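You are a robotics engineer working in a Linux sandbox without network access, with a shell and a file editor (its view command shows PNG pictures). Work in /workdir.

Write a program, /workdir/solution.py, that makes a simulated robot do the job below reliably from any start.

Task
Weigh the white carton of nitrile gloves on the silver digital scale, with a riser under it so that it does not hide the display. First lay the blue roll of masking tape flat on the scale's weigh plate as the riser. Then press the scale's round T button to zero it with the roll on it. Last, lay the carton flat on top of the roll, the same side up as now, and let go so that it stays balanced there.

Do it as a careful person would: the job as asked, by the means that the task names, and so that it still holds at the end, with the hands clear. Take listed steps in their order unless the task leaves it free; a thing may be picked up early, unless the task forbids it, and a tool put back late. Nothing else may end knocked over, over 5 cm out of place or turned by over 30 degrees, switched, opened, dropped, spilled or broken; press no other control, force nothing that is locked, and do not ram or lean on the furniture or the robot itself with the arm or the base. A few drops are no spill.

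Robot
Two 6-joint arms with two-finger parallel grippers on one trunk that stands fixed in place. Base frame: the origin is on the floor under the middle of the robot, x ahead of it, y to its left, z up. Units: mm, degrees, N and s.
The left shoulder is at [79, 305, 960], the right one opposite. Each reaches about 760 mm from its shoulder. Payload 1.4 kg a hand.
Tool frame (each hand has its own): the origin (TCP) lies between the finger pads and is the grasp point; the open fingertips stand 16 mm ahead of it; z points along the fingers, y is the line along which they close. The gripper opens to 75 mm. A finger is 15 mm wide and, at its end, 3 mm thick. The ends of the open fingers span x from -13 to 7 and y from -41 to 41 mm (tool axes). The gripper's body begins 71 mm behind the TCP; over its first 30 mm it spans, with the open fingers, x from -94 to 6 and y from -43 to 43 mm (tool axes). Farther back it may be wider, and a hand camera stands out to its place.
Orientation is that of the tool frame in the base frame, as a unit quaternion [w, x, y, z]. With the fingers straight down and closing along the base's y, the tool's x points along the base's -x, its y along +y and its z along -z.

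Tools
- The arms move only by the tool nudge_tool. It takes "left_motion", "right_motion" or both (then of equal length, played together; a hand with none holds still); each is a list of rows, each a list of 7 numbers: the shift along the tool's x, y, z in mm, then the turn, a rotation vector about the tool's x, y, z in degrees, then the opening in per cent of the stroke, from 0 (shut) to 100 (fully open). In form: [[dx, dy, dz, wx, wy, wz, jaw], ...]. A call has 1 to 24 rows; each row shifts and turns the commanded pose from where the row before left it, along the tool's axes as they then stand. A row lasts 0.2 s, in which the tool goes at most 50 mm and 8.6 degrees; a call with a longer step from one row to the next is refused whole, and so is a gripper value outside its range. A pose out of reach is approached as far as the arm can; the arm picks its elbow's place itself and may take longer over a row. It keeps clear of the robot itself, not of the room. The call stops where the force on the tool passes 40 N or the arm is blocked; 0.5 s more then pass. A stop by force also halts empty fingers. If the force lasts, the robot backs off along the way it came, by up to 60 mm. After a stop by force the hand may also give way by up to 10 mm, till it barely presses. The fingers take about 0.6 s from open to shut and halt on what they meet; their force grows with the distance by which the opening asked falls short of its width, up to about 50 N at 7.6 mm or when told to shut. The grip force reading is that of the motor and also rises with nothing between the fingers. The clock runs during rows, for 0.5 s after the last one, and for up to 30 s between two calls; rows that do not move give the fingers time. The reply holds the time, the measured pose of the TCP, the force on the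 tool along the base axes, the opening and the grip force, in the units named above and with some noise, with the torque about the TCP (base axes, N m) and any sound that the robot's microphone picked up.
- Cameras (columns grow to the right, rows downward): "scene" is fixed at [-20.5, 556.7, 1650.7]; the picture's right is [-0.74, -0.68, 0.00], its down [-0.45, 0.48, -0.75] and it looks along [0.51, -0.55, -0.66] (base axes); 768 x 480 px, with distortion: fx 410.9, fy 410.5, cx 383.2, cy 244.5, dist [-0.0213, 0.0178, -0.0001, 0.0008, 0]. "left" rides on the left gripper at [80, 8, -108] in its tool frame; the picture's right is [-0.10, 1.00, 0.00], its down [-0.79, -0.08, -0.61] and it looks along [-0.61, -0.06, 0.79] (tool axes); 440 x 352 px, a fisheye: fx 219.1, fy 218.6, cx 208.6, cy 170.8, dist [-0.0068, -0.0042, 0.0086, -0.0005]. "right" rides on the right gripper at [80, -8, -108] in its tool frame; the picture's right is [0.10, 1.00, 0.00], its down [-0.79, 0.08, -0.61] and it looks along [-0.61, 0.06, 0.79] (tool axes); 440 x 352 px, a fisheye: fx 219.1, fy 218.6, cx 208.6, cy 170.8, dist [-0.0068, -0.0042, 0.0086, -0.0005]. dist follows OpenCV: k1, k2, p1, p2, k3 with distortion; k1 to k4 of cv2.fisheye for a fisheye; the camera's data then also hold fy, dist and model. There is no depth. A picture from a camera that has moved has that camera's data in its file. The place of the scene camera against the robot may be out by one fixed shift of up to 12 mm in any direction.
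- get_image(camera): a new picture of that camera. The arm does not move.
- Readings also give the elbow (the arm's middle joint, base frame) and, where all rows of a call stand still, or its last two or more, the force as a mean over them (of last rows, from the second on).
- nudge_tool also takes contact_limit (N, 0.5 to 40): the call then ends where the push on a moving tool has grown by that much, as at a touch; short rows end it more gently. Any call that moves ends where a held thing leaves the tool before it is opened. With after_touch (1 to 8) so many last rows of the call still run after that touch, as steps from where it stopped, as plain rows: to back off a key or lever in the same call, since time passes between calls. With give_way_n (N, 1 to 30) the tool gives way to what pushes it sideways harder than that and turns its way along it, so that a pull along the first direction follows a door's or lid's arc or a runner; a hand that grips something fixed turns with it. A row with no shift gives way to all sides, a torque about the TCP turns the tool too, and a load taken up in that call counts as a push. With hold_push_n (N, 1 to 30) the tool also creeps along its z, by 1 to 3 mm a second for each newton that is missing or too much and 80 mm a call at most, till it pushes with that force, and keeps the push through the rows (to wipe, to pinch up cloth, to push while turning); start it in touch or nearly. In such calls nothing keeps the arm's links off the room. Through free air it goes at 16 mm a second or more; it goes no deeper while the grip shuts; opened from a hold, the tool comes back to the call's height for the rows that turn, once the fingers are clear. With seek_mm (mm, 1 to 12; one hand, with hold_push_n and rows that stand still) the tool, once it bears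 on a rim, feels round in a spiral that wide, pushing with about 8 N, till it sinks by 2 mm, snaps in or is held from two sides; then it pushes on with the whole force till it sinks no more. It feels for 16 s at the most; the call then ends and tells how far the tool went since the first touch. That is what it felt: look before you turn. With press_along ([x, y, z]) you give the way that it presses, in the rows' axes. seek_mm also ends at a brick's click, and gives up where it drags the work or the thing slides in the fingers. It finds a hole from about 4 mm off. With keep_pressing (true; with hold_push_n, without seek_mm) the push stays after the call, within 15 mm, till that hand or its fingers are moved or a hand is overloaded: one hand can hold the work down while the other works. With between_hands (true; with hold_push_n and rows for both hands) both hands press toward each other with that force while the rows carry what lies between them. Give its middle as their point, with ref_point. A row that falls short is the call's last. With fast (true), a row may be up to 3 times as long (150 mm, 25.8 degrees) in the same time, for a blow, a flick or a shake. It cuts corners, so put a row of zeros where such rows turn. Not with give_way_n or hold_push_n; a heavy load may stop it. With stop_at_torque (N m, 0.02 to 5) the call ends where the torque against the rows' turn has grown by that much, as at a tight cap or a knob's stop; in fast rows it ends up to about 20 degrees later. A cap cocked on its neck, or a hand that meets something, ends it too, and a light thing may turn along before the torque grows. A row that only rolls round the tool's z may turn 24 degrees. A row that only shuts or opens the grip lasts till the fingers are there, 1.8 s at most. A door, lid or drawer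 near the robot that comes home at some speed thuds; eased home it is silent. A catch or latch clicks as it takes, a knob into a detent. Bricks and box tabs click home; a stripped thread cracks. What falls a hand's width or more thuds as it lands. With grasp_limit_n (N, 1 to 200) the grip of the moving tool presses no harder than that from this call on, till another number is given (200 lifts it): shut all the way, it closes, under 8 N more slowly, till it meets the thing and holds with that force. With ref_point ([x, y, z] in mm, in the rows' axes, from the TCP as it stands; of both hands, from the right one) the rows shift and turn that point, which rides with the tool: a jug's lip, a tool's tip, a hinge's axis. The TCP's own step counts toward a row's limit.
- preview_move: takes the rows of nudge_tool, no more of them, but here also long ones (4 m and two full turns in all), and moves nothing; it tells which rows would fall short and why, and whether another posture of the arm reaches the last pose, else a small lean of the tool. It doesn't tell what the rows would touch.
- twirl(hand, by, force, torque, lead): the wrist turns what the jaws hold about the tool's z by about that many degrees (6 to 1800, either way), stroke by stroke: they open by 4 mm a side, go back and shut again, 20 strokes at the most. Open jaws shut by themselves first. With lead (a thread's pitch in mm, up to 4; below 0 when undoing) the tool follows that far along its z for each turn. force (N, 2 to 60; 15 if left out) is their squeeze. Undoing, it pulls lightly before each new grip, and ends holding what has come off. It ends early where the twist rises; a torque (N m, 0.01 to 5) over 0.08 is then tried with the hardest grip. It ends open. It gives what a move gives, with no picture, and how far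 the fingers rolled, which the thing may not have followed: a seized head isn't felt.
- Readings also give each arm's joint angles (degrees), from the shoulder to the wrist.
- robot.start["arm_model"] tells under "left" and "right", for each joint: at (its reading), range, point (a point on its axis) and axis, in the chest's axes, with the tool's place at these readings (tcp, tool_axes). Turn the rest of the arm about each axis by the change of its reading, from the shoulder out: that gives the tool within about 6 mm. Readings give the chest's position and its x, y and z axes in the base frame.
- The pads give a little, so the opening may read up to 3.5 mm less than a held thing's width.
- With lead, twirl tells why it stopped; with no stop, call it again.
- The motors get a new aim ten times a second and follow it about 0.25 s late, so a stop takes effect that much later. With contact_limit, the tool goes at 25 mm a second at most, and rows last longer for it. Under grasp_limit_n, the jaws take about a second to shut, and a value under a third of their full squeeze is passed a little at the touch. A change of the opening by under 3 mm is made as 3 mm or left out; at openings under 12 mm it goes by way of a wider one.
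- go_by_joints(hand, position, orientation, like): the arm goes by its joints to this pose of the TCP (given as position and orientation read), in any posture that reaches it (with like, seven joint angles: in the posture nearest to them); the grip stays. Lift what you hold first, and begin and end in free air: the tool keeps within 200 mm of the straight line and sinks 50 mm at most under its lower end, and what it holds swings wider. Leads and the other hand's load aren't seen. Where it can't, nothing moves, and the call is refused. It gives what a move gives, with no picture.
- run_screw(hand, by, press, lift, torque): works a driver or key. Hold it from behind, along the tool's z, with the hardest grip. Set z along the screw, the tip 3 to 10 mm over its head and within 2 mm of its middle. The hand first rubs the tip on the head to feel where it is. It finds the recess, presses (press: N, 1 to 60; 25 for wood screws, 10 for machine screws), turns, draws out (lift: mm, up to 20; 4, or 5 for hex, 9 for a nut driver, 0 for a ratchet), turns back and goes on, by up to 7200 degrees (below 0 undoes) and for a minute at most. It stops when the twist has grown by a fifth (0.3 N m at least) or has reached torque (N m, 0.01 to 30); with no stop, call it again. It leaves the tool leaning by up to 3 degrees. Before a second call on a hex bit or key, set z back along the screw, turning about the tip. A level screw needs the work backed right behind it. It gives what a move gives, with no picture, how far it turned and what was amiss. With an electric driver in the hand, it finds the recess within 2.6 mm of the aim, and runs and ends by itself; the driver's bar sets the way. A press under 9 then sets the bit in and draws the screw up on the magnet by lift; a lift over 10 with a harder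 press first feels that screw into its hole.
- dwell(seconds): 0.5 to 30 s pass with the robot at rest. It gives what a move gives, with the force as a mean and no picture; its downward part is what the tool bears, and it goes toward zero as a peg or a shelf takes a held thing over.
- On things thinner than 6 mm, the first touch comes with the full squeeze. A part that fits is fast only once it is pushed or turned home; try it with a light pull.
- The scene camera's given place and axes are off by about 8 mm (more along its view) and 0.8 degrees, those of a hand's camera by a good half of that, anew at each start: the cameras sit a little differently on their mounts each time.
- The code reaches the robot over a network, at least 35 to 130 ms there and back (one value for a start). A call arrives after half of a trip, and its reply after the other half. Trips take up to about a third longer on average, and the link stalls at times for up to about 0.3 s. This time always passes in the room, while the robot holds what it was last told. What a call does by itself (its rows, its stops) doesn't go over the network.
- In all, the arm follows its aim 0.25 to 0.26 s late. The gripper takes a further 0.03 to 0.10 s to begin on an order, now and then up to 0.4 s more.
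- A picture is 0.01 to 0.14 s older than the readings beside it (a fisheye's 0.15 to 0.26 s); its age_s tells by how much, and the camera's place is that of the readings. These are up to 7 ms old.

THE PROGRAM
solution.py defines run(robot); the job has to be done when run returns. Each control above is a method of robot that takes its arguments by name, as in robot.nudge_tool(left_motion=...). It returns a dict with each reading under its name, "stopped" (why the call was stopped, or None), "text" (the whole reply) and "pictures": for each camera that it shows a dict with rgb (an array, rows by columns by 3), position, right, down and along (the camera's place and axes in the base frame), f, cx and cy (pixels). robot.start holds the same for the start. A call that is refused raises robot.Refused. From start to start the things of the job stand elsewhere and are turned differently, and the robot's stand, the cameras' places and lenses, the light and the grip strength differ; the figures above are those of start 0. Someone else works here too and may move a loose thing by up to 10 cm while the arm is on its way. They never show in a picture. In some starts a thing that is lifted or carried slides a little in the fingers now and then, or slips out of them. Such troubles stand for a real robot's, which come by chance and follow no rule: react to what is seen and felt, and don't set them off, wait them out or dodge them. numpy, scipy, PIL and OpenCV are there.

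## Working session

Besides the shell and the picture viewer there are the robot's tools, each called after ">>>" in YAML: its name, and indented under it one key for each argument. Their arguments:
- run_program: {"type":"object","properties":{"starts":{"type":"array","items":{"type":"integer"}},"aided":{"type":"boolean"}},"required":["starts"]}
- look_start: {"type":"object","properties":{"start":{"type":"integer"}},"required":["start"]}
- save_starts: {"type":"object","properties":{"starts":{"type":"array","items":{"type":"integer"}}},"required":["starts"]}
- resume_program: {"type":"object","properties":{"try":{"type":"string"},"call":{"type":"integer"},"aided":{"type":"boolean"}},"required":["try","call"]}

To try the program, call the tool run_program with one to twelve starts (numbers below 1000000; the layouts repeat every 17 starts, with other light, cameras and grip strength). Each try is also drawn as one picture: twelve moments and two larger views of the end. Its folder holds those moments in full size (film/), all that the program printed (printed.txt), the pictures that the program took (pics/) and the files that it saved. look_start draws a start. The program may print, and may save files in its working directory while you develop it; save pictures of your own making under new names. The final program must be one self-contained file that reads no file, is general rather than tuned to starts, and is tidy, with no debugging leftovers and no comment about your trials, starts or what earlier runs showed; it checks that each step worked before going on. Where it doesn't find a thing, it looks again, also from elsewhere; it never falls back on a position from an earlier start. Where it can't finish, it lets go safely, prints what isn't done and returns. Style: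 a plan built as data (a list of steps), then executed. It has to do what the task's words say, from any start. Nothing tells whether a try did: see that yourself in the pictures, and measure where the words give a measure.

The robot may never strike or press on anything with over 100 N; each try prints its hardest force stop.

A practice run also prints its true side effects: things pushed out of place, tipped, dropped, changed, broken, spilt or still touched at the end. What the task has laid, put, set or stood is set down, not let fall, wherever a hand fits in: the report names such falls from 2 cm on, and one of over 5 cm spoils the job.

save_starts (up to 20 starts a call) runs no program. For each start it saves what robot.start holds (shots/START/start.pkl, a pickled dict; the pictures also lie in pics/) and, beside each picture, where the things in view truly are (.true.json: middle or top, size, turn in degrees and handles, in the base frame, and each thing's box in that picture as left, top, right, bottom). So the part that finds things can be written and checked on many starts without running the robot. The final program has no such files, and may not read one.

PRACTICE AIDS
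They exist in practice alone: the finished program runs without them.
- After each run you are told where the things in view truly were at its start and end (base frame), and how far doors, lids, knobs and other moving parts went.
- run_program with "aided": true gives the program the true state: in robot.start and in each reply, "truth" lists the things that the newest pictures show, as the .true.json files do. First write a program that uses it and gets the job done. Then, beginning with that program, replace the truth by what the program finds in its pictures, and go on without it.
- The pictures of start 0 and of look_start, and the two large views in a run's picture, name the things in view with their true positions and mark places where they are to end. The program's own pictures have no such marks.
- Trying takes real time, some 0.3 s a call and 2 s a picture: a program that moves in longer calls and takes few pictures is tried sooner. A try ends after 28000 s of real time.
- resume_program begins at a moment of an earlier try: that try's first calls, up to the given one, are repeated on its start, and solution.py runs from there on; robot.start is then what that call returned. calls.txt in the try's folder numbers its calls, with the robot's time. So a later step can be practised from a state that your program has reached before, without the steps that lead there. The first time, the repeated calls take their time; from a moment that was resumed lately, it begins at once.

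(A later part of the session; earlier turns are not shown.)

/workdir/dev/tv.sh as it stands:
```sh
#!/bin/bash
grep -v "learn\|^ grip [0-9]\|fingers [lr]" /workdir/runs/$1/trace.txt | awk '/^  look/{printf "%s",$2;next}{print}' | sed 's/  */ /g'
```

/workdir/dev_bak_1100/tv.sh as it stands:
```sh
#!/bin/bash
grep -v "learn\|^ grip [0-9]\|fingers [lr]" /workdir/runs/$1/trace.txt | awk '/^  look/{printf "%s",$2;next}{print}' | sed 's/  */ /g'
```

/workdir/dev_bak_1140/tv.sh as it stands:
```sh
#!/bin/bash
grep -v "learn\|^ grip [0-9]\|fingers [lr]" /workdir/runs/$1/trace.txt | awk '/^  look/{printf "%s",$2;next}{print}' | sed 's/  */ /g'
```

>>> run_program:
  starts: [152,130,133,125,119,120,121,122,123,124,126,134]

```text
start 152: the program ran to its end; ended at 265 s after 174 calls; force stops 0; side effects: none; picture: runs/030_start152/film.png
truly, at the start (base frame, mm): masking tape middle [573.0, 248.0, 952.0], turned -7.0 degrees; digital scale pan top [688.0, 42.0, 958.0], turned -90.0 degrees; digital scale tare button middle [584.0, -13.0, 959.0], slid to -0.0 (shut 0.0, open 2.0); box of nitrile gloves middle [690.0, -270.0, 1098.0], turned -90.0 degrees; bolt middle [616.0, -303.0, 958.0], turned 82.0 degrees; bolt middle [616.0, -241.0, 960.0], turned -96.0 degrees; bolt middle [628.0, -237.0, 953.0], turned -94.0 degrees; bolt middle [638.0, -238.0, 960.0], turned -97.0 degrees; bolt middle [660.0, -237.0, 953.0], turned -70.0 degrees; bolt middle [675.0, -236.0, 956.0], turned -89.0 degrees; bolt middle [689.0, -237.0, 953.0], turned -105.0 degrees; parts bin middle [690.0, -270.0, 1002.0], turned -90.0 degrees; bolt middle [699.0, -239.0, 959.0], turned -112.0 degrees; bolt middle [722.0, -237.0, 953.0], turned -86.0 degrees
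truly, at the end (base frame, mm): masking tape middle [686.0, 42.0, 970.0], turned -29.0 degrees; digital scale pan top [688.0, 42.0, 958.0], turned -90.0 degrees; digital scale tare button middle [584.0, -13.0, 959.0], slid to -0.0 (shut 0.0, open 2.0); box of nitrile gloves middle [692.0, 43.0, 1016.0], turned -98.0 degrees; bolt middle [616.0, -303.0, 958.0], turned 82.0 degrees; bolt middle [615.0, -241.0, 959.0], turned -96.0 degrees; bolt middle [628.0, -237.0, 953.0], turned -94.0 degrees; bolt middle [638.0, -238.0, 960.0], turned -97.0 degrees; bolt middle [660.0, -237.0, 953.0], turned -70.0 degrees; bolt middle [675.0, -236.0, 956.0], turned -89.0 degrees; parts bin middle [690.0, -270.0, 1002.0], turned -90.0 degrees; bolt middle [689.0, -237.0, 953.0], turned -104.0 degrees; bolt middle [699.0, -239.0, 959.0], turned -111.0 degrees
truly, parts that move: digital scale tare button slides from 0 (shut) to 2 (open) mm: -0 at the start, -0 to 2 on the way, -0 at the end
While trying to lay the carton on the roll: the roll has shifted.
This has not worked yet: lay the carton on the roll.
Done: the carton lies on the roll on the zeroed scale.

start 130: the program ran to its end; ended at 196 s after 137 calls; force stops 0; side effects: none; picture: runs/030_start130/film.png
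truly, at the start (base frame, mm): masking tape middle [577.0, 254.0, 952.0], turned -157.0 degrees; digital scale pan top [588.0, -10.0, 958.0], turned -90.0 degrees; digital scale tare button middle [484.0, -65.0, 959.0], slid to -0.0 (shut 0.0, open 2.0); box of nitrile gloves middle [690.0, -270.0, 1098.0], turned -90.0 degrees; bolt middle [616.0, -303.0, 958.0], turned 82.0 degrees; bolt middle [616.0, -241.0, 960.0], turned -96.0 degrees; bolt middle [628.0, -237.0, 953.0], turned -94.0 degrees; bolt middle [638.0, -238.0, 960.0], turned -97.0 degrees; bolt middle [660.0, -237.0, 953.0], turned -70.0 degrees; bolt middle [675.0, -236.0, 956.0], turned -89.0 degrees; bolt middle [689.0, -237.0, 953.0], turned -105.0 degrees; digital scale middle [570.0, -10.0, 949.0], turned -90.0 degrees; parts bin middle [690.0, -270.0, 1002.0], turned -90.0 degrees; bolt middle [699.0, -239.0, 959.0], turned -112.0 degrees; bolt middle [722.0, -237.0, 953.0], turned -86.0 degrees
truly, at the end (base frame, mm): masking tape middle [586.0, -12.0, 970.0], turned -179.0 degrees; digital scale pan top [588.0, -10.0, 958.0], turned -90.0 degrees; digital scale tare button middle [484.0, -65.0, 959.0], slid to -0.0 (shut 0.0, open 2.0); box of nitrile gloves middle [592.0, -13.0, 1016.0], turned -87.0 degrees; bolt middle [616.0, -303.0, 958.0], turned 82.0 degrees; bolt middle [615.0, -241.0, 959.0], turned -96.0 degrees; bolt middle [628.0, -237.0, 953.0], turned -94.0 degrees; bolt middle [638.0, -238.0, 960.0], turned -97.0 degrees; bolt middle [660.0, -237.0, 953.0], turned -70.0 degrees; bolt middle [675.0, -236.0, 956.0], turned -89.0 degrees; parts bin middle [690.0, -270.0, 1002.0], turned -90.0 degrees; bolt middle [689.0, -237.0, 953.0], turned -105.0 degrees; bolt middle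 [699.0, -239.0, 959.0], turned -111.0 degrees; bolt middle [722.0, -237.0, 953.0], turned -86.0 degrees
truly, parts that move: digital scale tare button slides from 0 (shut) to 2 (open) mm: -0 at the start, -0 to 1.1 on the way, -0 at the end
While trying to lay the roll on the weigh plate: the left arm was stopped (stopped in row 6 (left hand): the held thing left the tool; the commanded pose is now the measured one).
This has not worked yet: lay the roll on the weigh plate.
Done: the carton lies on the roll on the zeroed scale.

start 133: the program ran to its end; ended at 347 s after 261 calls; force stops 0; side effects: none; picture: runs/030_start133/film.png
truly, at the start (base frame, mm): masking tape middle [711.0, 111.0, 952.0], turned -38.0 degrees; digital scale pan top [676.0, -160.0, 958.0], turned -90.0 degrees; digital scale tare button middle [572.0, -215.0, 959.0], slid to -0.0 (shut 0.0, open 2.0); box of nitrile gloves middle [640.0, -420.0, 1098.0], turned -90.0 degrees; bolt middle [566.0, -391.0, 960.0], turned -96.0 degrees; bolt middle [578.0, -387.0, 953.0], turned -94.0 degrees; bolt middle [588.0, -388.0, 960.0], turned -97.0 degrees; bolt middle [566.0, -453.0, 958.0], turned 82.0 degrees; bolt middle [610.0, -387.0, 953.0], turned -70.0 degrees; bolt middle [579.0, -453.0, 953.0], turned 95.0 degrees; bolt middle [587.0, -449.0, 961.0], turned 78.0 degrees; bolt middle [625.0, -386.0, 956.0], turned -89.0 degrees; bolt middle [612.0, -452.0, 953.0], turned 66.0 degrees; bolt middle [639.0, -387.0, 953.0], turned -105.0 degrees; bolt middle [622.0, -455.0, 958.0], turned 86.0 degrees; bolt middle [649.0, -389.0, 959.0], turned -112.0 degrees
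truly, at the end (base frame, mm): masking tape middle [676.0, -161.0, 970.0], turned -134.0 degrees; digital scale pan top [676.0, -160.0, 958.0], turned -90.0 degrees; digital scale tare button middle [572.0, -215.0, 959.0], slid to -0.0 (shut 0.0, open 2.0); box of nitrile gloves middle [675.0, -165.0, 1016.0], turned -89.0 degrees; bolt middle [565.0, -391.0, 959.0], turned -96.0 degrees; bolt middle [566.0, -453.0, 958.0], turned 82.0 degrees; bolt middle [578.0, -387.0, 953.0], turned -94.0 degrees; bolt middle [579.0, -453.0, 953.0], turned 95.0 degrees; bolt middle [588.0, -388.0, 960.0], turned -97.0 degrees; bolt middle [587.0, -449.0, 961.0], turned 78.0 degrees; bolt middle [610.0, -387.0, 953.0], turned -70.0 degrees; bolt middle [612.0, -452.0, 953.0], turned 66.0 degrees; bolt middle [625.0, -386.0, 956.0], turned -89.0 degrees; bolt middle [622.0, -455.0, 958.0], turned 86.0 degrees; bolt middle [639.0, -387.0, 953.0], turned -105.0 degrees; parts bin middle [640.0, -420.0, 1002.0], turned -90.0 degrees
truly, parts that move: digital scale tare button slides from 0 (shut) to 2 (open) mm: -0 at the start, -0 to 2 on the way, -0 at the end
While trying to lay the roll on the weigh plate: the right arm was stopped (stopped in row 7 (right hand): the held thing left the tool; the commanded pose is now the measured one).
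This has not worked yet: lay the roll on the weigh plate.
This has not worked yet: lay the roll on the weigh plate.
While trying to lay the roll on the weigh plate: the right arm was stopped (stopped in row 7 (right hand): the held thing left the tool; the commanded pose is now the measured one).
This has not worked yet: lay the roll on the weigh plate.
While trying to lay the roll on the weigh plate: the right arm was stopped (stopped in row 7 (right hand): the held thing left the tool; the commanded pose is now the measured one).
This has not worked yet: lay the roll on the weigh plate.
While trying to lay the roll on the weigh plate: the right arm was stopped (stopped in row 6 (right hand): the held thing left the tool; the commanded pose is now the measured one).
This has not worked yet: lay the roll on the weigh plate.
Done: the carton lies on the roll on the zeroed scale.

start 125: the program ran to its end; ended at 168 s after 119 calls; force stops 0; side effects: none; picture: runs/030_start125/film.png
truly, at the start (base frame, mm): masking tape middle [618.0, 379.0, 952.0], turned -141.0 degrees; digital scale pan top [599.0, 90.0, 958.0], turned -90.0 degrees; digital scale tare button middle [495.0, 35.0, 959.0], slid to -0.0 (shut 0.0, open 2.0); box of nitrile gloves middle [690.0, -170.0, 1098.0], turned -90.0 degrees; bolt middle [616.0, -203.0, 958.0], turned 82.0 degrees; bolt middle [629.0, -203.0, 953.0], turned 95.0 degrees; bolt middle [637.0, -199.0, 961.0], turned 78.0 degrees; digital scale middle [581.0, 90.0, 949.0], turned -90.0 degrees; bolt middle [662.0, -202.0, 953.0], turned 66.0 degrees; bolt middle [672.0, -205.0, 958.0], turned 86.0 degrees; bolt middle [692.0, -203.0, 953.0], turned 86.0 degrees; raw timing cover middle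 [328.0, -684.0, 735.0], turned -93.0 degrees; parts bin middle [690.0, -170.0, 1002.0], turned -90.0 degrees; chip brush middle [80.0, -630.0, 759.0], turned -87.0 degrees
truly, at the end (base frame, mm): masking tape middle [594.0, 98.0, 970.0], turned -170.0 degrees; digital scale pan top [599.0, 90.0, 958.0], turned -90.0 degrees; digital scale tare button middle [495.0, 35.0, 959.0], slid to -0.0 (shut 0.0, open 2.0); box of nitrile gloves middle [593.0, 99.0, 1016.0], turned -84.0 degrees; bolt middle [616.0, -203.0, 958.0], turned 82.0 degrees; bolt middle [629.0, -203.0, 953.0], turned 95.0 degrees; bolt middle [637.0, -199.0, 961.0], turned 78.0 degrees; bolt middle [662.0, -202.0, 953.0], turned 66.0 degrees; raw timing cover middle [328.0, -684.0, 735.0], turned -93.0 degrees; bolt middle [672.0, -205.0, 958.0], turned 86.0 degrees; chip brush middle [80.0, -630.0, 759.0], turned -87.0 degrees; digital scale middle [581.0, 90.0, 949.0], turned -90.0 degrees; bolt middle [692.0, -203.0, 953.0], turned 86.0 degrees
truly, parts that move: digital scale tare button slides from 0 (shut) to 2 (open) mm: -0 at the start, -0 to 1.8 on the way, -0 at the end
Done: the carton lies on the roll on the zeroed scale.

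start 119: the program ran to its end; ended at 146 s after 106 calls; force stops 0; side effects: none; picture: runs/030_start119/film.png
truly, at the start (base frame, mm): masking tape middle [620.0, 244.0, 952.0], turned 101.0 degrees; digital scale pan top [588.0, 70.0, 958.0], turned -90.0 degrees; digital scale tare button middle [484.0, 15.0, 959.0], slid to -0.0 (shut 0.0, open 2.0); box of nitrile gloves middle [590.0, -220.0, 1098.0], turned -90.0 degrees; bolt middle [497.0, -188.0, 953.0], turned -109.0 degrees; bolt middle [516.0, -191.0, 960.0], turned -96.0 degrees; bolt middle [528.0, -187.0, 953.0], turned -94.0 degrees; bolt middle [538.0, -188.0, 960.0], turned -97.0 degrees; bolt middle [560.0, -187.0, 953.0], turned -70.0 degrees; bolt middle [575.0, -186.0, 956.0], turned -89.0 degrees; parts bin middle [590.0, -220.0, 1002.0], turned -90.0 degrees; bolt middle [589.0, -187.0, 953.0], turned -105.0 degrees; bolt middle [599.0, -189.0, 959.0], turned -112.0 degrees; raw timing cover middle [228.0, -734.0, 735.0], turned -93.0 degrees; digital scale middle [570.0, 70.0, 949.0], turned -90.0 degrees
truly, at the end (base frame, mm): masking tape middle [588.0, 65.0, 970.0], turned 86.0 degrees; digital scale pan top [588.0, 70.0, 958.0], turned -90.0 degrees; digital scale tare button middle [484.0, 15.0, 959.0], slid to -0.0 (shut 0.0, open 2.0); box of nitrile gloves middle [588.0, 65.0, 1016.0], turned -89.0 degrees; bolt middle [497.0, -188.0, 953.0], turned -109.0 degrees; bolt middle [515.0, -191.0, 959.0], turned -96.0 degrees; bolt middle [528.0, -187.0, 953.0], turned -94.0 degrees; bolt middle [538.0, -188.0, 960.0], turned -97.0 degrees; bolt middle [560.0, -187.0, 953.0], turned -70.0 degrees; parts bin middle [590.0, -220.0, 1002.0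], turned -90.0 degrees; bolt middle [575.0, -186.0, 956.0], turned -89.0 degrees; bolt middle [589.0, -187.0, 953.0], turned -105.0 degrees; bolt middle [599.0, -189.0, 959.0], turned -112.0 degrees; bolt middle [622.0, -187.0, 953.0], turned -86.0 degrees; bolt middle [647.0, -188.0, 953.0], turned -110.0 degrees; digital scale middle [570.0, 70.0, 949.0], turned -90.0 degrees
truly, parts that move: digital scale tare button slides from 0 (shut) to 2 (open) mm: -0 at the start, -0 to 1.1 on the way, -0 at the end
Done: the carton lies on the roll on the zeroed scale.

start 120: the program ran to its end; ended at 160 s after 109 calls; force stops 0; side effects: none; picture: runs/030_start120/film.png
truly, at the start (base frame, mm): masking tape middle [487.0, 403.0, 952.0], turned -7.0 degrees; digital scale pan top [588.0, 123.0, 958.0], turned -90.0 degrees; digital scale tare button middle [484.0, 68.0, 959.0], slid to -0.0 (shut 0.0, open 2.0); box of nitrile gloves middle [590.0, -170.0, 1098.0], turned -90.0 degrees; bolt middle [502.0, -203.0, 953.0], turned 75.0 degrees; bolt middle [516.0, -203.0, 958.0], turned 82.0 degrees; bolt middle [529.0, -203.0, 953.0], turned 95.0 degrees; bolt middle [537.0, -199.0, 961.0], turned 78.0 degrees; bolt middle [562.0, -202.0, 953.0], turned 66.0 degrees; bolt middle [497.0, -138.0, 953.0], turned -109.0 degrees; bolt middle [572.0, -205.0, 958.0], turned 86.0 degrees; bolt middle [516.0, -141.0, 960.0], turned -96.0 degrees; bolt middle [528.0, -137.0, 953.0], turned -94.0 degrees; bolt middle [538.0, -138.0, 960.0], turned -97.0 degrees; raw timing cover middle [228.0, -684.0, 735.0], turned -93.0 degrees; bolt middle [560.0, -137.0, 953.0], turned -70.0 degrees
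truly, at the end (base frame, mm): masking tape middle [581.0, 123.0, 970.0], turned -37.0 degrees; digital scale tare button middle [484.0, 68.0, 959.0], slid to -0.0 (shut 0.0, open 2.0); box of nitrile gloves middle [579.0, 123.0, 1016.0], turned -90.0 degrees; bolt middle [502.0, -203.0, 953.0], turned 75.0 degrees; bolt middle [516.0, -203.0, 958.0], turned 82.0 degrees; bolt middle [529.0, -203.0, 953.0], turned 95.0 degrees; bolt middle [537.0, -199.0, 961.0], turned 78.0 degrees; bolt middle [562.0, -202.0, 953.0], turned 66.0 degrees; bolt middle [572.0, -205.0, 958.0], turned 86.0 degrees; bolt middle [497.0, -138.0, 953.0], turned -109.0 degrees; bolt middle [515.0, -141.0, 959.0], turned -96.0 degrees; bolt middle [592.0, -203.0, 953.0], turned 86.0 degrees; bolt middle [528.0, -137.0, 953.0], turned -94.0 degrees; bolt middle [538.0, -138.0, 960.0], turned -97.0 degrees; bolt middle [606.0, -202.0, 953.0], turned 97.0 degrees; parts bin middle [590.0, -170.0, 1002.0], turned -90.0 degrees
truly, parts that move: digital scale tare button slides from 0 (shut) to 2 (open) mm: -0 at the start, -0 to 2 on the way, -0 at the end
Done: the carton lies on the roll on the zeroed scale.

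start 121: the program ran to its end; ended at 176 s after 124 calls; force stops 0; side effects: none; picture: runs/030_start121/film.png
truly, at the start (base frame, mm): masking tape middle [572.0, 141.0, 952.0], turned -157.0 degrees; digital scale pan top [588.0, -40.0, 958.0], turned -90.0 degrees; digital scale tare button middle [484.0, -95.0, 959.0], slid to -0.0 (shut 0.0, open 2.0); box of nitrile gloves middle [590.0, -270.0, 1098.0], turned -90.0 degrees; bolt middle [516.0, -303.0, 958.0], turned 82.0 degrees; bolt middle [529.0, -303.0, 953.0], turned 95.0 degrees; bolt middle [537.0, -299.0, 961.0], turned 78.0 degrees; bolt middle [516.0, -241.0, 960.0], turned -96.0 degrees; bolt middle [562.0, -302.0, 953.0], turned 66.0 degrees; bolt middle [528.0, -237.0, 953.0], turned -94.0 degrees; bolt middle [572.0, -305.0, 958.0], turned 86.0 degrees; bolt middle [538.0, -238.0, 960.0], turned -97.0 degrees; bolt middle [560.0, -237.0, 953.0], turned -70.0 degrees; bolt middle [592.0, -303.0, 953.0], turned 86.0 degrees; bolt middle [575.0, -236.0, 956.0], turned -89.0 degrees; bolt middle [606.0, -302.0, 953.0], turned 97.0 degrees
truly, at the end (base frame, mm): masking tape middle [584.0, -40.0, 970.0], turned -175.0 degrees; digital scale pan top [588.0, -40.0, 958.0], turned -90.0 degrees; digital scale tare button middle [484.0, -95.0, 959.0], slid to -0.0 (shut 0.0, open 2.0); box of nitrile gloves middle [582.0, -42.0, 1016.0], turned -88.0 degrees; bolt middle [516.0, -303.0, 958.0], turned 82.0 degrees; bolt middle [529.0, -303.0, 953.0], turned 95.0 degrees; bolt middle [537.0, -299.0, 961.0], turned 78.0 degrees; bolt middle [515.0, -241.0, 959.0], turned -96.0 degrees; bolt middle [562.0, -302.0, 953.0], turned 66.0 degrees; bolt middle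 [528.0, -237.0, 953.0], turned -95.0 degrees; bolt middle [572.0, -305.0, 958.0], turned 86.0 degrees; bolt middle [538.0, -238.0, 960.0], turned -97.0 degrees; bolt middle [592.0, -303.0, 953.0], turned 86.0 degrees; bolt middle [560.0, -237.0, 953.0], turned -70.0 degrees; parts bin middle [590.0, -270.0, 1002.0], turned -90.0 degrees; bolt middle [606.0, -302.0, 953.0], turned 97.0 degrees
truly, parts that move: digital scale tare button slides from 0 (shut) to 2 (open) mm: -0 at the start, -0 to 2 on the way, -0 at the end
Done: the carton lies on the roll on the zeroed scale.

start 122: the program ran to its end; ended at 142 s after 106 calls; force stops 0; side effects: none; picture: runs/030_start122/film.png
truly, at the start (base frame, mm): masking tape middle [506.0, 324.0, 952.0], turned -45.0 degrees; digital scale pan top [588.0, 131.0, 958.0], turned -90.0 degrees; digital scale tare button middle [484.0, 76.0, 959.0], slid to -0.0 (shut 0.0, open 2.0); box of nitrile gloves middle [590.0, -170.0, 1098.0], turned -90.0 degrees; bolt middle [516.0, -203.0, 958.0], turned 82.0 degrees; raw timing cover middle [228.0, -684.0, 735.0], turned -93.0 degrees; digital scale middle [570.0, 131.0, 949.0], turned -90.0 degrees; parts bin middle [590.0, -170.0, 1002.0], turned -90.0 degrees
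truly, at the end (base frame, mm): masking tape middle [588.0, 129.0, 970.0], turned -66.0 degrees; digital scale pan top [588.0, 131.0, 958.0], turned -90.0 degrees; digital scale tare button middle [484.0, 76.0, 959.0], slid to -0.0 (shut 0.0, open 2.0); box of nitrile gloves middle [586.0, 128.0, 1016.0], turned -91.0 degrees; bolt middle [516.0, -203.0, 958.0], turned 82.0 degrees; parts bin middle [590.0, -170.0, 1002.0], turned -90.0 degrees; digital scale middle [570.0, 131.0, 949.0], turned -90.0 degrees; raw timing cover middle [228.0, -684.0, 735.0], turned -93.0 degrees
truly, parts that move: digital scale tare button slides from 0 (shut) to 2 (open) mm: -0 at the start, -0 to 2 on the way, -0 at the end
Done: the carton lies on the roll on the zeroed scale.

start 123: the program ran to its end; ended at 158 s after 108 calls; force stops 0; side effects: none; picture: runs/030_start123/film.png
truly, at the start (base frame, mm): masking tape middle [608.0, 220.0, 952.0], turned 80.0 degrees; digital scale pan top [538.0, -18.0, 958.0], turned -90.0 degrees; digital scale tare button middle [434.0, -73.0, 959.0], slid to -0.0 (shut 0.0, open 2.0); box of nitrile gloves middle [540.0, -320.0, 1098.0], turned -90.0 degrees; parts bin middle [540.0, -320.0, 1002.0], turned -90.0 degrees; digital scale middle [520.0, -18.0, 949.0], turned -90.0 degrees
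truly, at the end (base frame, mm): masking tape middle [532.0, -18.0, 970.0], turned 57.0 degrees; digital scale pan top [538.0, -18.0, 958.0], turned -90.0 degrees; digital scale tare button middle [434.0, -73.0, 959.0], slid to -0.0 (shut 0.0, open 2.0); box of nitrile gloves middle [533.0, -16.0, 1016.0], turned -90.0 degrees; bolt middle [466.0, -353.0, 958.0], turned 82.0 degrees; bolt middle [478.0, -287.0, 953.0], turned -94.0 degrees; bolt middle [488.0, -288.0, 960.0], turned -97.0 degrees; bolt middle [510.0, -287.0, 953.0], turned -70.0 degrees; bolt middle [525.0, -286.0, 956.0], turned -89.0 degrees; parts bin middle [540.0, -320.0, 1002.0], turned -90.0 degrees; bolt middle [539.0, -287.0, 953.0], turned -105.0 degrees; bolt middle [549.0, -289.0, 959.0], turned -112.0 degrees; bolt middle [572.0, -287.0, 953.0], turned -86.0 degrees; bolt middle [597.0, -288.0, 953.0], turned -110.0 degrees; bolt middle [628.0, -287.0, 953.0], turned -94.0 degrees; digital scale middle [520.0, -18.0, 949.0], turned -90.0 degrees
truly, parts that move: digital scale tare button slides from 0 (shut) to 2 (open) mm: -0 at the start, -0 to 2 on the way, -0 at the end
Done: the carton lies on the roll on the zeroed scale.

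start 124: the program ran to its end; ended at 153 s after 111 calls; force stops 0; side effects: none; picture: runs/030_start124/film.png
truly, at the start (base frame, mm): masking tape middle [493.0, 200.0, 952.0], turned 26.0 degrees; digital scale pan top [515.0, -10.0, 958.0], turned -90.0 degrees; digital scale tare button middle [411.0, -65.0, 959.0], slid to -0.0 (shut 0.0, open 2.0); box of nitrile gloves middle [590.0, -270.0, 1098.0], turned -90.0 degrees; bolt middle [516.0, -303.0, 958.0], turned 82.0 degrees; bolt middle [529.0, -303.0, 953.0], turned 95.0 degrees; bolt middle [537.0, -299.0, 961.0], turned 78.0 degrees; bolt middle [516.0, -241.0, 960.0], turned -96.0 degrees; bolt middle [562.0, -302.0, 953.0], turned 66.0 degrees; bolt middle [528.0, -237.0, 953.0], turned -94.0 degrees; bolt middle [538.0, -238.0, 960.0], turned -97.0 degrees; bolt middle [572.0, -305.0, 958.0], turned 86.0 degrees; bolt middle [560.0, -237.0, 953.0], turned -70.0 degrees; bolt middle [592.0, -303.0, 953.0], turned 86.0 degrees; bolt middle [575.0, -236.0, 956.0], turned -89.0 degrees; bolt middle [606.0, -302.0, 953.0], turned 97.0 degrees
truly, at the end (base frame, mm): masking tape middle [514.0, -12.0, 970.0], turned 8.0 degrees; digital scale pan top [515.0, -10.0, 958.0], turned -90.0 degrees; digital scale tare button middle [411.0, -65.0, 959.0], slid to -0.0 (shut 0.0, open 2.0); box of nitrile gloves middle [516.0, -8.0, 1016.0], turned -87.0 degrees; bolt middle [537.0, -299.0, 961.0], turned 78.0 degrees; bolt middle [515.0, -241.0, 959.0], turned -96.0 degrees; bolt middle [562.0, -302.0, 953.0], turned 66.0 degrees; bolt middle [528.0, -237.0, 953.0], turned -94.0 degrees; bolt middle [572.0, -305.0, 958.0], turned 86.0 degrees; bolt middle [538.0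, -238.0, 960.0], turned -97.0 degrees; bolt middle [592.0, -303.0, 953.0], turned 86.0 degrees; bolt middle [560.0, -237.0, 953.0], turned -70.0 degrees; parts bin middle [590.0, -270.0, 1002.0], turned -90.0 degrees; bolt middle [606.0, -302.0, 953.0], turned 97.0 degrees; bolt middle [575.0, -236.0, 956.0], turned -89.0 degrees; bolt middle [589.0, -237.0, 953.0], turned -105.0 degrees
truly, parts that move: digital scale tare button slides from 0 (shut) to 2 (open) mm: -0 at the start, -0 to 1.7 on the way, -0 at the end
Done: the carton lies on the roll on the zeroed scale.

start 126: the program ran to its end; ended at 181 s after 126 calls; force stops 0; side effects: none; picture: runs/030_start126/film.png
truly, at the start (base frame, mm): masking tape middle [590.0, 191.0, 952.0], turned 9.0 degrees; digital scale pan top [526.0, -10.0, 958.0], turned -90.0 degrees; digital scale tare button middle [422.0, -65.0, 959.0], slid to -0.0 (shut 0.0, open 2.0); box of nitrile gloves middle [590.0, -270.0, 1098.0], turned -90.0 degrees; bolt middle [516.0, -303.0, 958.0], turned 82.0 degrees; bolt middle [516.0, -241.0, 960.0], turned -96.0 degrees; bolt middle [528.0, -237.0, 953.0], turned -94.0 degrees; bolt middle [538.0, -238.0, 960.0], turned -97.0 degrees; bolt middle [560.0, -237.0, 953.0], turned -70.0 degrees; bolt middle [575.0, -236.0, 956.0], turned -89.0 degrees; parts bin middle [590.0, -270.0, 1002.0], turned -90.0 degrees; bolt middle [589.0, -237.0, 953.0], turned -105.0 degrees; bolt middle [599.0, -239.0, 959.0], turned -112.0 degrees; bolt middle [622.0, -237.0, 953.0], turned -86.0 degrees; digital scale middle [508.0, -10.0, 949.0], turned -90.0 degrees
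truly, at the end (base frame, mm): masking tape middle [525.0, -11.0, 970.0], turned 3.0 degrees; digital scale pan top [526.0, -10.0, 958.0], turned -90.0 degrees; digital scale tare button middle [422.0, -65.0, 959.0], slid to -0.0 (shut 0.0, open 2.0); box of nitrile gloves middle [526.0, -9.0, 1016.0], turned -91.0 degrees; bolt middle [516.0, -303.0, 958.0], turned 82.0 degrees; bolt middle [515.0, -241.0, 959.0], turned -96.0 degrees; bolt middle [528.0, -237.0, 953.0], turned -94.0 degrees; bolt middle [538.0, -239.0, 960.0], turned -97.0 degrees; bolt middle [560.0, -237.0, 953.0], turned -70.0 degrees; parts bin middle [590.0, -270.0, 1002.0], turned -90.0 degrees; bolt middle [575.0, -237.0, 956.0], turned -89.0 degrees; bolt middle [589.0, -237.0, 953.0], turned -104.0 degrees; bolt middle [599.0, -239.0, 959.0], turned -111.0 degrees; bolt middle [622.0, -237.0, 953.0], turned -86.0 degrees; bolt middle [647.0, -238.0, 953.0], turned -110.0 degrees; bolt middle [678.0, -237.0, 953.0], turned -94.0 degrees
truly, parts that move: digital scale tare button slides from 0 (shut) to 2 (open) mm: -0 at the start, -0 to 2 on the way, -0 at the end
While trying to lay the roll on the weigh plate: the left arm was stopped (stopped in row 7 (left hand): the held thing left the tool; the commanded pose is now the measured one).
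This has not worked yet: lay the roll on the weigh plate.
Done: the carton lies on the roll on the zeroed scale.

start 134: the program ran to its end; ended at 179 s after 125 calls; force stops 0; side effects: none; picture: runs/030_start134/film.png
truly, at the start (base frame, mm): masking tape middle [506.0, 216.0, 952.0], turned -128.0 degrees; digital scale pan top [551.0, -10.0, 958.0], turned -90.0 degrees; digital scale tare button middle [447.0, -65.0, 959.0], slid to -0.0 (shut 0.0, open 2.0); box of nitrile gloves middle [640.0, -270.0, 1098.0], turned -90.0 degrees; bolt middle [566.0, -303.0, 958.0], turned 82.0 degrees; bolt middle [566.0, -241.0, 960.0], turned -96.0 degrees; bolt middle [578.0, -237.0, 953.0], turned -94.0 degrees; bolt middle [587.0, -299.0, 961.0], turned 78.0 degrees; bolt middle [588.0, -238.0, 960.0], turned -97.0 degrees; bolt middle [612.0, -302.0, 953.0], turned 66.0 degrees; bolt middle [610.0, -237.0, 953.0], turned -70.0 degrees; bolt middle [622.0, -305.0, 958.0], turned 86.0 degrees; bolt middle [625.0, -236.0, 956.0], turned -89.0 degrees; bolt middle [642.0, -303.0, 953.0], turned 86.0 degrees; bolt middle [639.0, -237.0, 953.0], turned -105.0 degrees; parts bin middle [640.0, -270.0, 1002.0], turned -90.0 degrees
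truly, at the end (base frame, mm): masking tape middle [549.0, -9.0, 970.0], turned -149.0 degrees; digital scale pan top [551.0, -10.0, 958.0], turned -90.0 degrees; digital scale tare button middle [447.0, -65.0, 959.0], slid to -0.0 (shut 0.0, open 2.0); box of nitrile gloves middle [547.0, -12.0, 1016.0], turned -89.0 degrees; bolt middle [566.0, -303.0, 958.0], turned 82.0 degrees; bolt middle [587.0, -299.0, 961.0], turned 78.0 degrees; bolt middle [565.0, -241.0, 959.0], turned -96.0 degrees; bolt middle [612.0, -302.0, 953.0], turned 66.0 degrees; bolt middle [578.0, -237.0, 953.0], turned -94.0 degrees; bolt middle [588.0, -238.0, 960.0], turned -97.0 degrees; bolt middle [622.0, -305.0, 958.0], turned 86.0 degrees; bolt middle [610.0, -237.0, 953.0], turned -70.0 degrees; bolt middle [642.0, -303.0, 953.0], turned 86.0 degrees; bolt middle [625.0, -236.0, 956.0], turned -89.0 degrees; parts bin middle [640.0, -270.0, 1002.0], turned -90.0 degrees; bolt middle [656.0, -302.0, 953.0], turned 97.0 degrees
truly, parts that move: digital scale tare button slides from 0 (shut) to 2 (open) mm: -0 at the start, -0 to 1.7 on the way, -0 at the end
Done: the carton lies on the roll on the zeroed scale.
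```

```bash
cd /workdir/dev; ./tv.sh 030_start133 | grep -v "surprise\|scale score" | sed -n '/STEP lay the roll/,/STEP zero/p' | cut -c1-140 | head -190
```

```text
STEP lay the roll on the weigh plate real 26
 t16 r [301 -397 1030] err [-2.7 -1.6 -0.1] [0 -0.2 -0.1] sl35 w74.9 
 t20 l [502 167 1075] err [1.3 -3.2 2.5] [-0.2 -0.9 0.2] sl13 w74.9 
#0 found roll [719.9 106.2 949.5] [0.1 -3.3 -0] q1.00
 t22 l [405 42 1093] err [-1 1.4 -3.3] [0.6 0.7 -0.3] sl14 w74.9 
 found scale [669.3 -158.8 960.8] [0.3 0.1 -0.2] q0.79
 take RollTake(side=1, tilt=45, yaw=23.401206040202787, lean=24)
 t30 l [613 168 1068] err [-2.2 -2.2 -1.5] [0.1 0.6 -0.6] sl30 w47.9 
#2 found roll [711.6 109.8 939.7] [-0.1 -1.5 -0] q1.00
 t32 l [664 158 1010] err [0.7 1.2 3] [-0 -0.1 -0] sl18 w47.9 
 t33 l [664 158 1010] err [1.3 -0.6 0.3] [-0 -0.2 -0.2] sl18 w47.9 
#3 found roll [703.2 106.9 942.3] [0 -0.4 -0] q0.95
 t34 l [663 155 1011] err [2 1.7 -2.3] [0.1 0.1 0.1] sl18 w47.9 
 t36 l [663 155 1011] err [0.4 0.7 -0.6] [0 0 0] sl18 w47.9 
#4 found roll [701.8 104.9 940.1] [-0.1 -0.1 -0] q0.95
 t38 l [683 148 969] err [0.2 -0.6 8.1] [-0.4 -0.8 -0] sl17 w47.9 
 t39 l [683 148 969] err [-0.5 -0.5 1.1] [-0 -0.1 0.1] sl17 w47.9 
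#5 found roll [702.1 105 940] [0.1 0.1 -0] q0.82
 t42 l [661 153 1011] err [-1.1 0.3 -2.7] [0.3 0.4 0.1] sl19 w18.0 
#6 held NONE w 18.0
 t48 l [614 52 999] err [0.7 1.6 -2.3] [0.2 0.1 0.2] sl7 w17.6 
#7 held roll [602.4 9.4 963.3] moved [9.5 -3.3 -12.3] [-0 -8 -0] q0.96 w 17.6
 t51 l [612 55 986] err [-0.2 -1.7 0.8] [0.2 -0.4 -0.2] sl2 w17.6 
 t53 l [615 54 973] err [-5.5 0.9 2.7] [-0 0.7 -0.1] sl5 w17.6 
 t55 l [607 55 975] err [0 0 0] [0 0 0] sl6 w17.6 relax 
 t58 l [587 64 1017] err [0.1 0 -4.3] [0.2 0.4 0] sl5 w47.5 
 t64 l [301 398 1030] err [0.2 -0.1 0.5] [-0 -0.5 -0] sl38 w47.5 
 take RollTake(side=-1, tilt=45, yaw=30.19344019899472, lean=0)
 t71 r [542 -66 1061] err [-1.9 4 0.4] [-0.1 -0.5 0.3] sl33 w47.9 
#8 found roll [603 23 952.2] [3.2 -1.8 0] q1.00
 t73 r [597 -41 1003] err [-2.4 2.2 0.7] [-0.1 -0.3 -0.2] sl14 w47.9 
 t74 r [597 -41 1003] err [-2 1.4 -2] [0.1 0.1 0.3] sl14 w47.9 
 t75 r [597 -41 1003] err [0.7 -1.4 -1.8] [-0.2 -0 -0.2] sl14 w47.9 
#9 found roll [594.3 7 942] [0.6 0 0] q0.94
 t76 r [598 -44 1003] err [-1.1 2.7 1.6] [0 0.1 0.4] sl15 w47.9 
 t77 r [598 -44 1003] err [-1.3 -1.8 -2.7] [-0.5 0.6 -0.2] sl15 w47.9 
 t78 r [598 -44 1003] err [-0.9 0.1 1.1] [-0.1 0.2 0.2] sl15 w47.9 
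#10 found roll [594.5 5.8 940.8] [0.2 -0.1 0] q0.94
 t80 r [618 -35 961] err [2.1 -0.5 2.4] [0.4 -0.6 -0.3] sl14 w47.9 
#11 found roll [594.5 6 940.2] [0.1 0.1 0] q0.88
 t84 r [598 -45 1003] err [-0.2 -1.1 -6.6] [0 0.7 0] sl15 w0.0 stopped in row 7 (right hand): the held thing left the tool; the commanded po
## While trying to lay the roll on the weigh plate: the right arm was stopped (stopped in row 7 (right hand): the held thing left the tool; 
## This has not worked yet: lay the roll on the weigh plate.
 t87 r [598 -45 996] err [0 0 0] [0 0 0] sl16 w0.0 relax 
 t91 r [578 -54 1038] err [1.2 1.5 -0.4] [0.1 -0.1 0.2] sl13 w48.2 
STEP lay the roll on the weigh plate real 155
 t93 r [470 -64 1075] err [-0.2 -0.4 0.8] [0.1 -0.1 0.2] sl10 w48.2 
#12 found roll [576.7 -3 937.6] [-0.1 -0.6 -0] q1.00
 t95 r [493 -199 1095] err [1.6 0.4 -3] [-0.3 0.9 -0.2] sl12 w48.2 
 found scale [671.4 -170.4 953.8] [0.2 -0.1 -0.7] q0.83
 take RollTake(side=-1, tilt=45, yaw=29.970526301511825, lean=0)
 t100 r [528 -77 1060] err [0.5 0.8 -5.1] [-0.1 0.7 -0.1] sl44 w48.2 
#14 found roll [576.3 -0.9 942.5] [0.4 -0.6 0] q1.00
 t102 r [578 -52 1003] err [-0.4 -0.9 5.4] [0.1 -0.6 -0] sl34 w48.2 
 t103 r [578 -52 1003] err [-0.1 0.7 -0.4] [0 0.3 -0.2] sl34 w48.2 
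#15 found roll [640.8 24.4 939.8] [0 -0 0] q1.00
 take RollTake(side=-1, tilt=49, yaw=9.16060040335186, lean=16)
 t106 r [628 -31 1008] err [3.4 -0.1 2] [0.2 -0.8 -0.2] sl12 w48.2 
 t107 r [628 -31 1008] err [-1 -1.2 -6.6] [-0.4 0.8 0.1] sl12 w48.2 
 t108 r [628 -31 1008] err [-0.2 -0.9 0.6] [-0 0.1 0.1] sl12 w48.2 
#16 found roll [641.9 21.3 942.5] [0 -0 0] q0.92
 t110 r [650 -25 966] err [-1.6 0.3 1.2] [0.1 0.3 0.1] sl10 w48.2 
#17 found roll [641.9 22.6 939.4] [0.8 2.7 0] q0.61
 t114 r [630 -34 1008] err [1.6 -0 -0.9] [-0.2 0.1 0.4] sl12 w17.3 
#18 held NONE w 17.3
 t117 r [612 -216 1004] err [-3.1 -0.6 1.7] [0.1 0.1 0.1] sl61 w17.3 
#19 held NONE w 17.3
 found scale NONE
 t119 r [612 -216 1021] err [1.2 -1.8 2.9] [-0.1 -1 0.1] sl55 w17.3 
#20 held NONE w 17.3
 found scale [673 -170.9 955.4] [-0.8 -0.5 -0.5] q0.71
 t123 r [674 -216 999] err [0.4 1.6 -0.8] [0 -0.4 -0.1] sl13 w17.3 
#21 held NONE w 17.3
 t124 r [679 -216 988] err [3.1 1.6 9.6] [0.3 -1.8 0.3] sl13 w17.3 
 t125 r [679 -216 988] err [3.3 1.5 7.3] [0.8 -1 -0.6] sl13 w16.9 
 t126 r [679 -216 988] err [-0.5 1.4 8] [0.6 -0.7 -0.3] sl13 w16.9 
 t127 r [679 -216 988] err [-0.1 2 6.6] [0.5 -0.5 -0] sl13 w16.9 
 t129 r [682 -215 975] err [11.1 1.5 11.3] [0.4 -3.7 0.5] sl16 w16.6 
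 t132 r [693 -213 989] err [0 0 0] [0 0 0] sl16 w16.6 relax 
 t135 r [671 -216 1031] err [0.1 -0.5 -4.6] [-0 0.8 -0.1] sl16 w47.5 
 t138 r [496 -207 1092] err [-1.6 -1.6 -2.6] [-0.2 0.3 -0.1] sl13 w47.5 
 found scale [673.4 -166.8 956.7] [-0.1 -2.2 -0.4] q0.72
 found roll [691.3 -162.2 954.6] [0.4 -1.3 -0] q1.00
 offset [19.73 3.03 2.4]
## This has not worked yet: lay the roll on the weigh plate.
 t142 r [493 -208 1089] err [0 0 0] [0 0 0] sl14 w47.5 relax 
STEP lay the roll on the weigh plate real 261
 t143 r [486 -207 1091] err [0.7 -0.7 -2.1] [-0 0.4 -0.1] sl16 w47.5 
#23 found roll [692.9 -161.1 956.7] [0.6 -1.8 -0] q1.00
 t144 r [495 -204 1088] err [-1.1 -0.5 0] [-0 -0.3 0] sl15 w47.5 
 found scale [671.3 -165.3 957.1] [0.2 -2 -0.1] q0.70
 take RollTake(side=-1, tilt=49, yaw=-7.658805135801883, lean=0)
 t149 r [607 -220 1078] err [-0.7 -0.1 2.6] [-0.1 -0.2 -0.2] sl21 w47.5 
#25 found roll [685.7 -168.6 958.6] [-0.3 -0.3 -0] q0.99
 t151 r [657 -218 1021] err [0 0.4 3.4] [0.2 -0.3 0.1] sl12 w47.5 
 t152 r [657 -218 1021] err [1.2 0.3 -2.9] [-0.1 0 0.1] sl12 w47.5 
 t153 r [657 -218 1021] err [-1.9 -0.4 4.6] [0.1 0.1 -0.2] sl12 w47.5 
 t154 r [657 -218 1021] err [-0.4 -0.5 5.6] [-0.2 -0.2 0.1] sl12 w47.5 
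#26 found roll [685.6 -167.6 960.8] [-0.6 0.1 0] q1.00
 t155 r [659 -217 1021] err [2.4 -0.4 -0.6] [0.2 -0.2 0.1] sl10 w47.5 
#27 found roll [686.7 -166.5 958.9] [-0.1 0.3 -0] q1.00
 t158 r [681 -213 979] err [1.6 -2.2 -0.2] [0.1 -0.5 -0.5] sl9 w47.5 
#28 found roll [688 -166.3 957.3] [-0 0.9 -0] q0.99
 t161 r [660 -216 1021] err [0.6 1.1 -7.4] [-0.1 0.6 0.1] sl10 w0.0 stopped in row 7 (right hand): the held thing left the tool; the command
## While trying to lay the roll on the weigh plate: the right arm was stopped (stopped in row 7 (right hand): the held thing left the tool; 
## This has not worked yet: lay the roll on the weigh plate.
 t164 r [660 -216 1014] err [0 0 0] [0 0 0] sl10 w0.0 relax 
 t168 r [638 -219 1056] err [1.8 0.3 -2.6] [0 0.1 0] sl6 w48.2 
STEP lay the roll on the weigh plate real 298
 t170 r [490 -207 1093] err [-0.9 -1.6 -2.2] [-0.1 0.4 0.1] sl14 w48.2 
#29 found roll [677.1 -172.5 953.9] [0.2 -1.3 -0] q1.00
 t172 r [494 -204 1089] err [0.2 -1.2 2.6] [0.1 -0.4 -0.1] sl15 w48.2 
 found scale [674.2 -164 953.9] [1.1 -0.4 -0.1] q0.66
 take RollTake(side=-1, tilt=49, yaw=11.663815786025271, lean=0)
 t176 r [608 -229 1077] err [0.5 0.3 -3.9] [-0.2 0.7 -0.3] sl26 w48.2 
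#31 found roll [675.7 -177.4 961] [-0 -1.2 -0] q1.00
 t178 r [661 -227 1021] err [0.2 1.7 5.8] [0.2 -0.8 0.2] sl15 w48.2 
 t179 r [661 -227 1021] err [-0 -0.9 1.6] [-0.2 0.1 -0.2] sl15 w48.2 
#32 found roll [672.4 -177.8 958.9] [-0.2 0.3 0] q1.00
 t180 r [661 -226 1021] err [-0 -1.8 -1.2] [-0.2 0.2 0.1] sl15 w48.2 
#33 found roll [673.4 -176.9 959.2] [-0.1 -0 0] q1.00
 t182 r [683 -223 979] err [-1.4 1.2 0.6] [-0.1 0.1 0.1] sl14 w48.2 
#34 found roll [673.2 -173.1 957.3] [-0 0.6 0] q0.98
 t186 r [661 -226 1021] err [4.7 -0.3 3.5] [0.3 -1.2 0.1] sl14 w0.0 stopped in row 7 (right hand): the held thing left the tool; the command
## While trying to lay the roll on the weigh plate: the right arm was stopped (stopped in row 7 (right hand): the held thing left the tool; 
## This has not worked yet: lay the roll on the weigh plate.
 t189 r [666 -226 1025] err [0 0 0] [0 0 0] sl14 w0.0 relax 
 t193 r [644 -228 1067] err [1.3 0.5 -3.5] [0.1 0.3 0] sl10 w47.9 
STEP lay the roll on the weigh plate real 333
 t195 r [480 -215 1093] err [0.8 0.4 -4.4] [0.1 0.4 -0.2] sl16 w47.9 
#35 found roll [667.2 -178.3 955] [-0.1 -1.2 -0] q0.98
 t197 r [499 -204 1089] err [-0.4 -0.3 -0.4] [-0.3 0.1 0.1] sl14 w47.9 
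 found scale [672.7 -165.1 950.9] [1.1 1.6 -0.1] q0.63
 take RollTake(side=-1, tilt=49, yaw=11.356441348318716, lean=0)
 t201 r [597 -234 1078] err [2.4 -0.1 -4] [-0.1 0.4 0.1] sl35 w47.9 
#37 found roll [666.8 -181.6 963.2] [-0 -1.3 -0] q1.00
 t203 r [651 -231 1021] err [-0.6 -1.4 2.4] [0.1 -0.3 -0.1] sl24 w47.9 
#38 found roll [662.7 -181.6 958.6] [-0.1 -0.1 -0] q1.00
 t204 r [650 -230 1021] err [-0.1 0 -1.8] [-0.1 0.2 0] sl24 w47.9 
#39 found roll [662.3 -178.8 957.9] [-0 0.2 0] q1.00
 t206 r [672 -225 979] err [0.7 0.1 2.5] [-0 -0.1 0.3] sl25 w47.9 
#40 found roll [662 -177.6 958.1] [0 0.5 0] q0.97
 t210 r [650 -228 1021] err [1.3 -0.5 2.7] [0.1 -0.8 -0.2] sl24 w0.0 stopped in row 6 (right hand): the held thing left the tool; the comman
## While trying to lay the roll on the weigh plate: the right arm was stopped (stopped in row 6 (right hand): the held thing left the tool; 
## This has not worked yet: lay the roll on the weigh plate.
 t214 r [651 -228 1024] err [0 0 0] [0 0 0] sl25 w0.0 relax 
 t217 r [629 -231 1066] err [0.5 0.3 -4.9] [-0 0.4 0] sl20 w48.2 
STEP lay the roll on the weigh plate real 364
 t220 r [495 -212 1093] err [-0.6 -0.6 1] [-0 0.1 0.1] sl14 w48.2 
#41 found roll [651.8 -184.3 955.2] [-0.2 -0.6 -0] q1.00
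 t221 r [499 -205 1091] err [2.1 1 2.4] [0.1 -0.5 -0.2] sl13 w48.2 
 found scale [674.2 -167.7 955] [0.2 -0.5 -0.8] q0.78
 take RollTake(side=-1, tilt=45, yaw=11.09419743197133, lean=0)
 t225 r [582 -239 1078] err [-1.4 0.3 -1.5] [0 0.6 0.1] sl30 w48.2 
#43 found roll [651.3 -185.2 960.8] [0 -0.6 -0] q1.00
 t227 r [637 -234 1021] err [-0.9 0.9 1] [-0 -0.2 -0] sl19 w48.2 
#44 found roll [649 -185.1 958.6] [-0.2 -0.1 -0] q1.00
 t228 r [636 -233 1021] err [0.8 0.6 -0.8] [0.1 -0.2 -0] sl20 w48.2 
#45 found roll [649.1 -184.6 958.5] [-0.1 -0 -0] q0.99
 t230 r [658 -231 979] err [2.3 -0.4 1.6] [0.1 -0.5 -0] sl21 w48.2 
#46 found roll [649.1 -184.3 957.9] [-0.1 0.4 -0] q0.89
 t234 r [636 -233 1021] err [-0.2 -3.6 -2.2] [-0.4 0.1 -0.3] sl19 w17.3 
#47 held roll [629.7 -191.4 994.8] moved [2.3 -0.7 -2.8] [-0.1 1.3 -0] q0.81 w 17.3
 t236 r [611 -212 1007] err [0.7 0.6 -5.9] [-0 0.5 0.1] sl51 w17.3 
#48 held roll [604.6 -166.3 977.1] moved [-0.2 -0.1 0] [-0.1 0.1 -0] q0.80 w 17.3
 found scale NONE
 t238 r [612 -212 1024] err [-2.1 0 2.7] [-0.1 0.2 0.1] sl42 w17.3 
#49 held roll [602.3 -166.8 1002.5] moved [0.2 0 -0] [-0 -0.1 -0] q0.81 w 17.3
 found scale [673.7 -165.9 958.5] [0.5 -0.2 -1] q0.72
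 t242 r [672 -213 1002] err [-1 0.1 6.1] [0.1 -0.5 -0.1] sl1 w17.3 
#50 held roll [664.5 -167.7 984.2] moved [-0.1 -0.3 0.1] [0 -0.6 -0] q0.82 w 17.3
 t244 r [670 -212 991] err [-0.3 -0.3 1.4] [0.1 -0.1 0.4] sl6 w17.3 
 t246 r [673 -212 978] err [-3.2 -0.3 4.2] [0.1 0.1 0] sl9 w17.3 
 t248 r [670 -213 982] err [0 0 0] [0 0 0] sl9 w17.3 relax 
 t252 r [648 -216 1024] err [1.6 -0.3 -6] [-0.1 0.7 -0] sl8 w48.2 
 t254 r [497 -205 1092] err [-2.3 -0.6 -0.7] [0 0.7 0.2] sl13 w48.2 
 found scale [674.2 -169.7 956.5] [-0.1 -2.4 -1.8] q0.68
 found roll [672.6 -167.6 954] [-0.1 -1.2 -0] q1.00
 offset [0.14 1.41 2.78]
STEP zero the scale with its T button real 424
```

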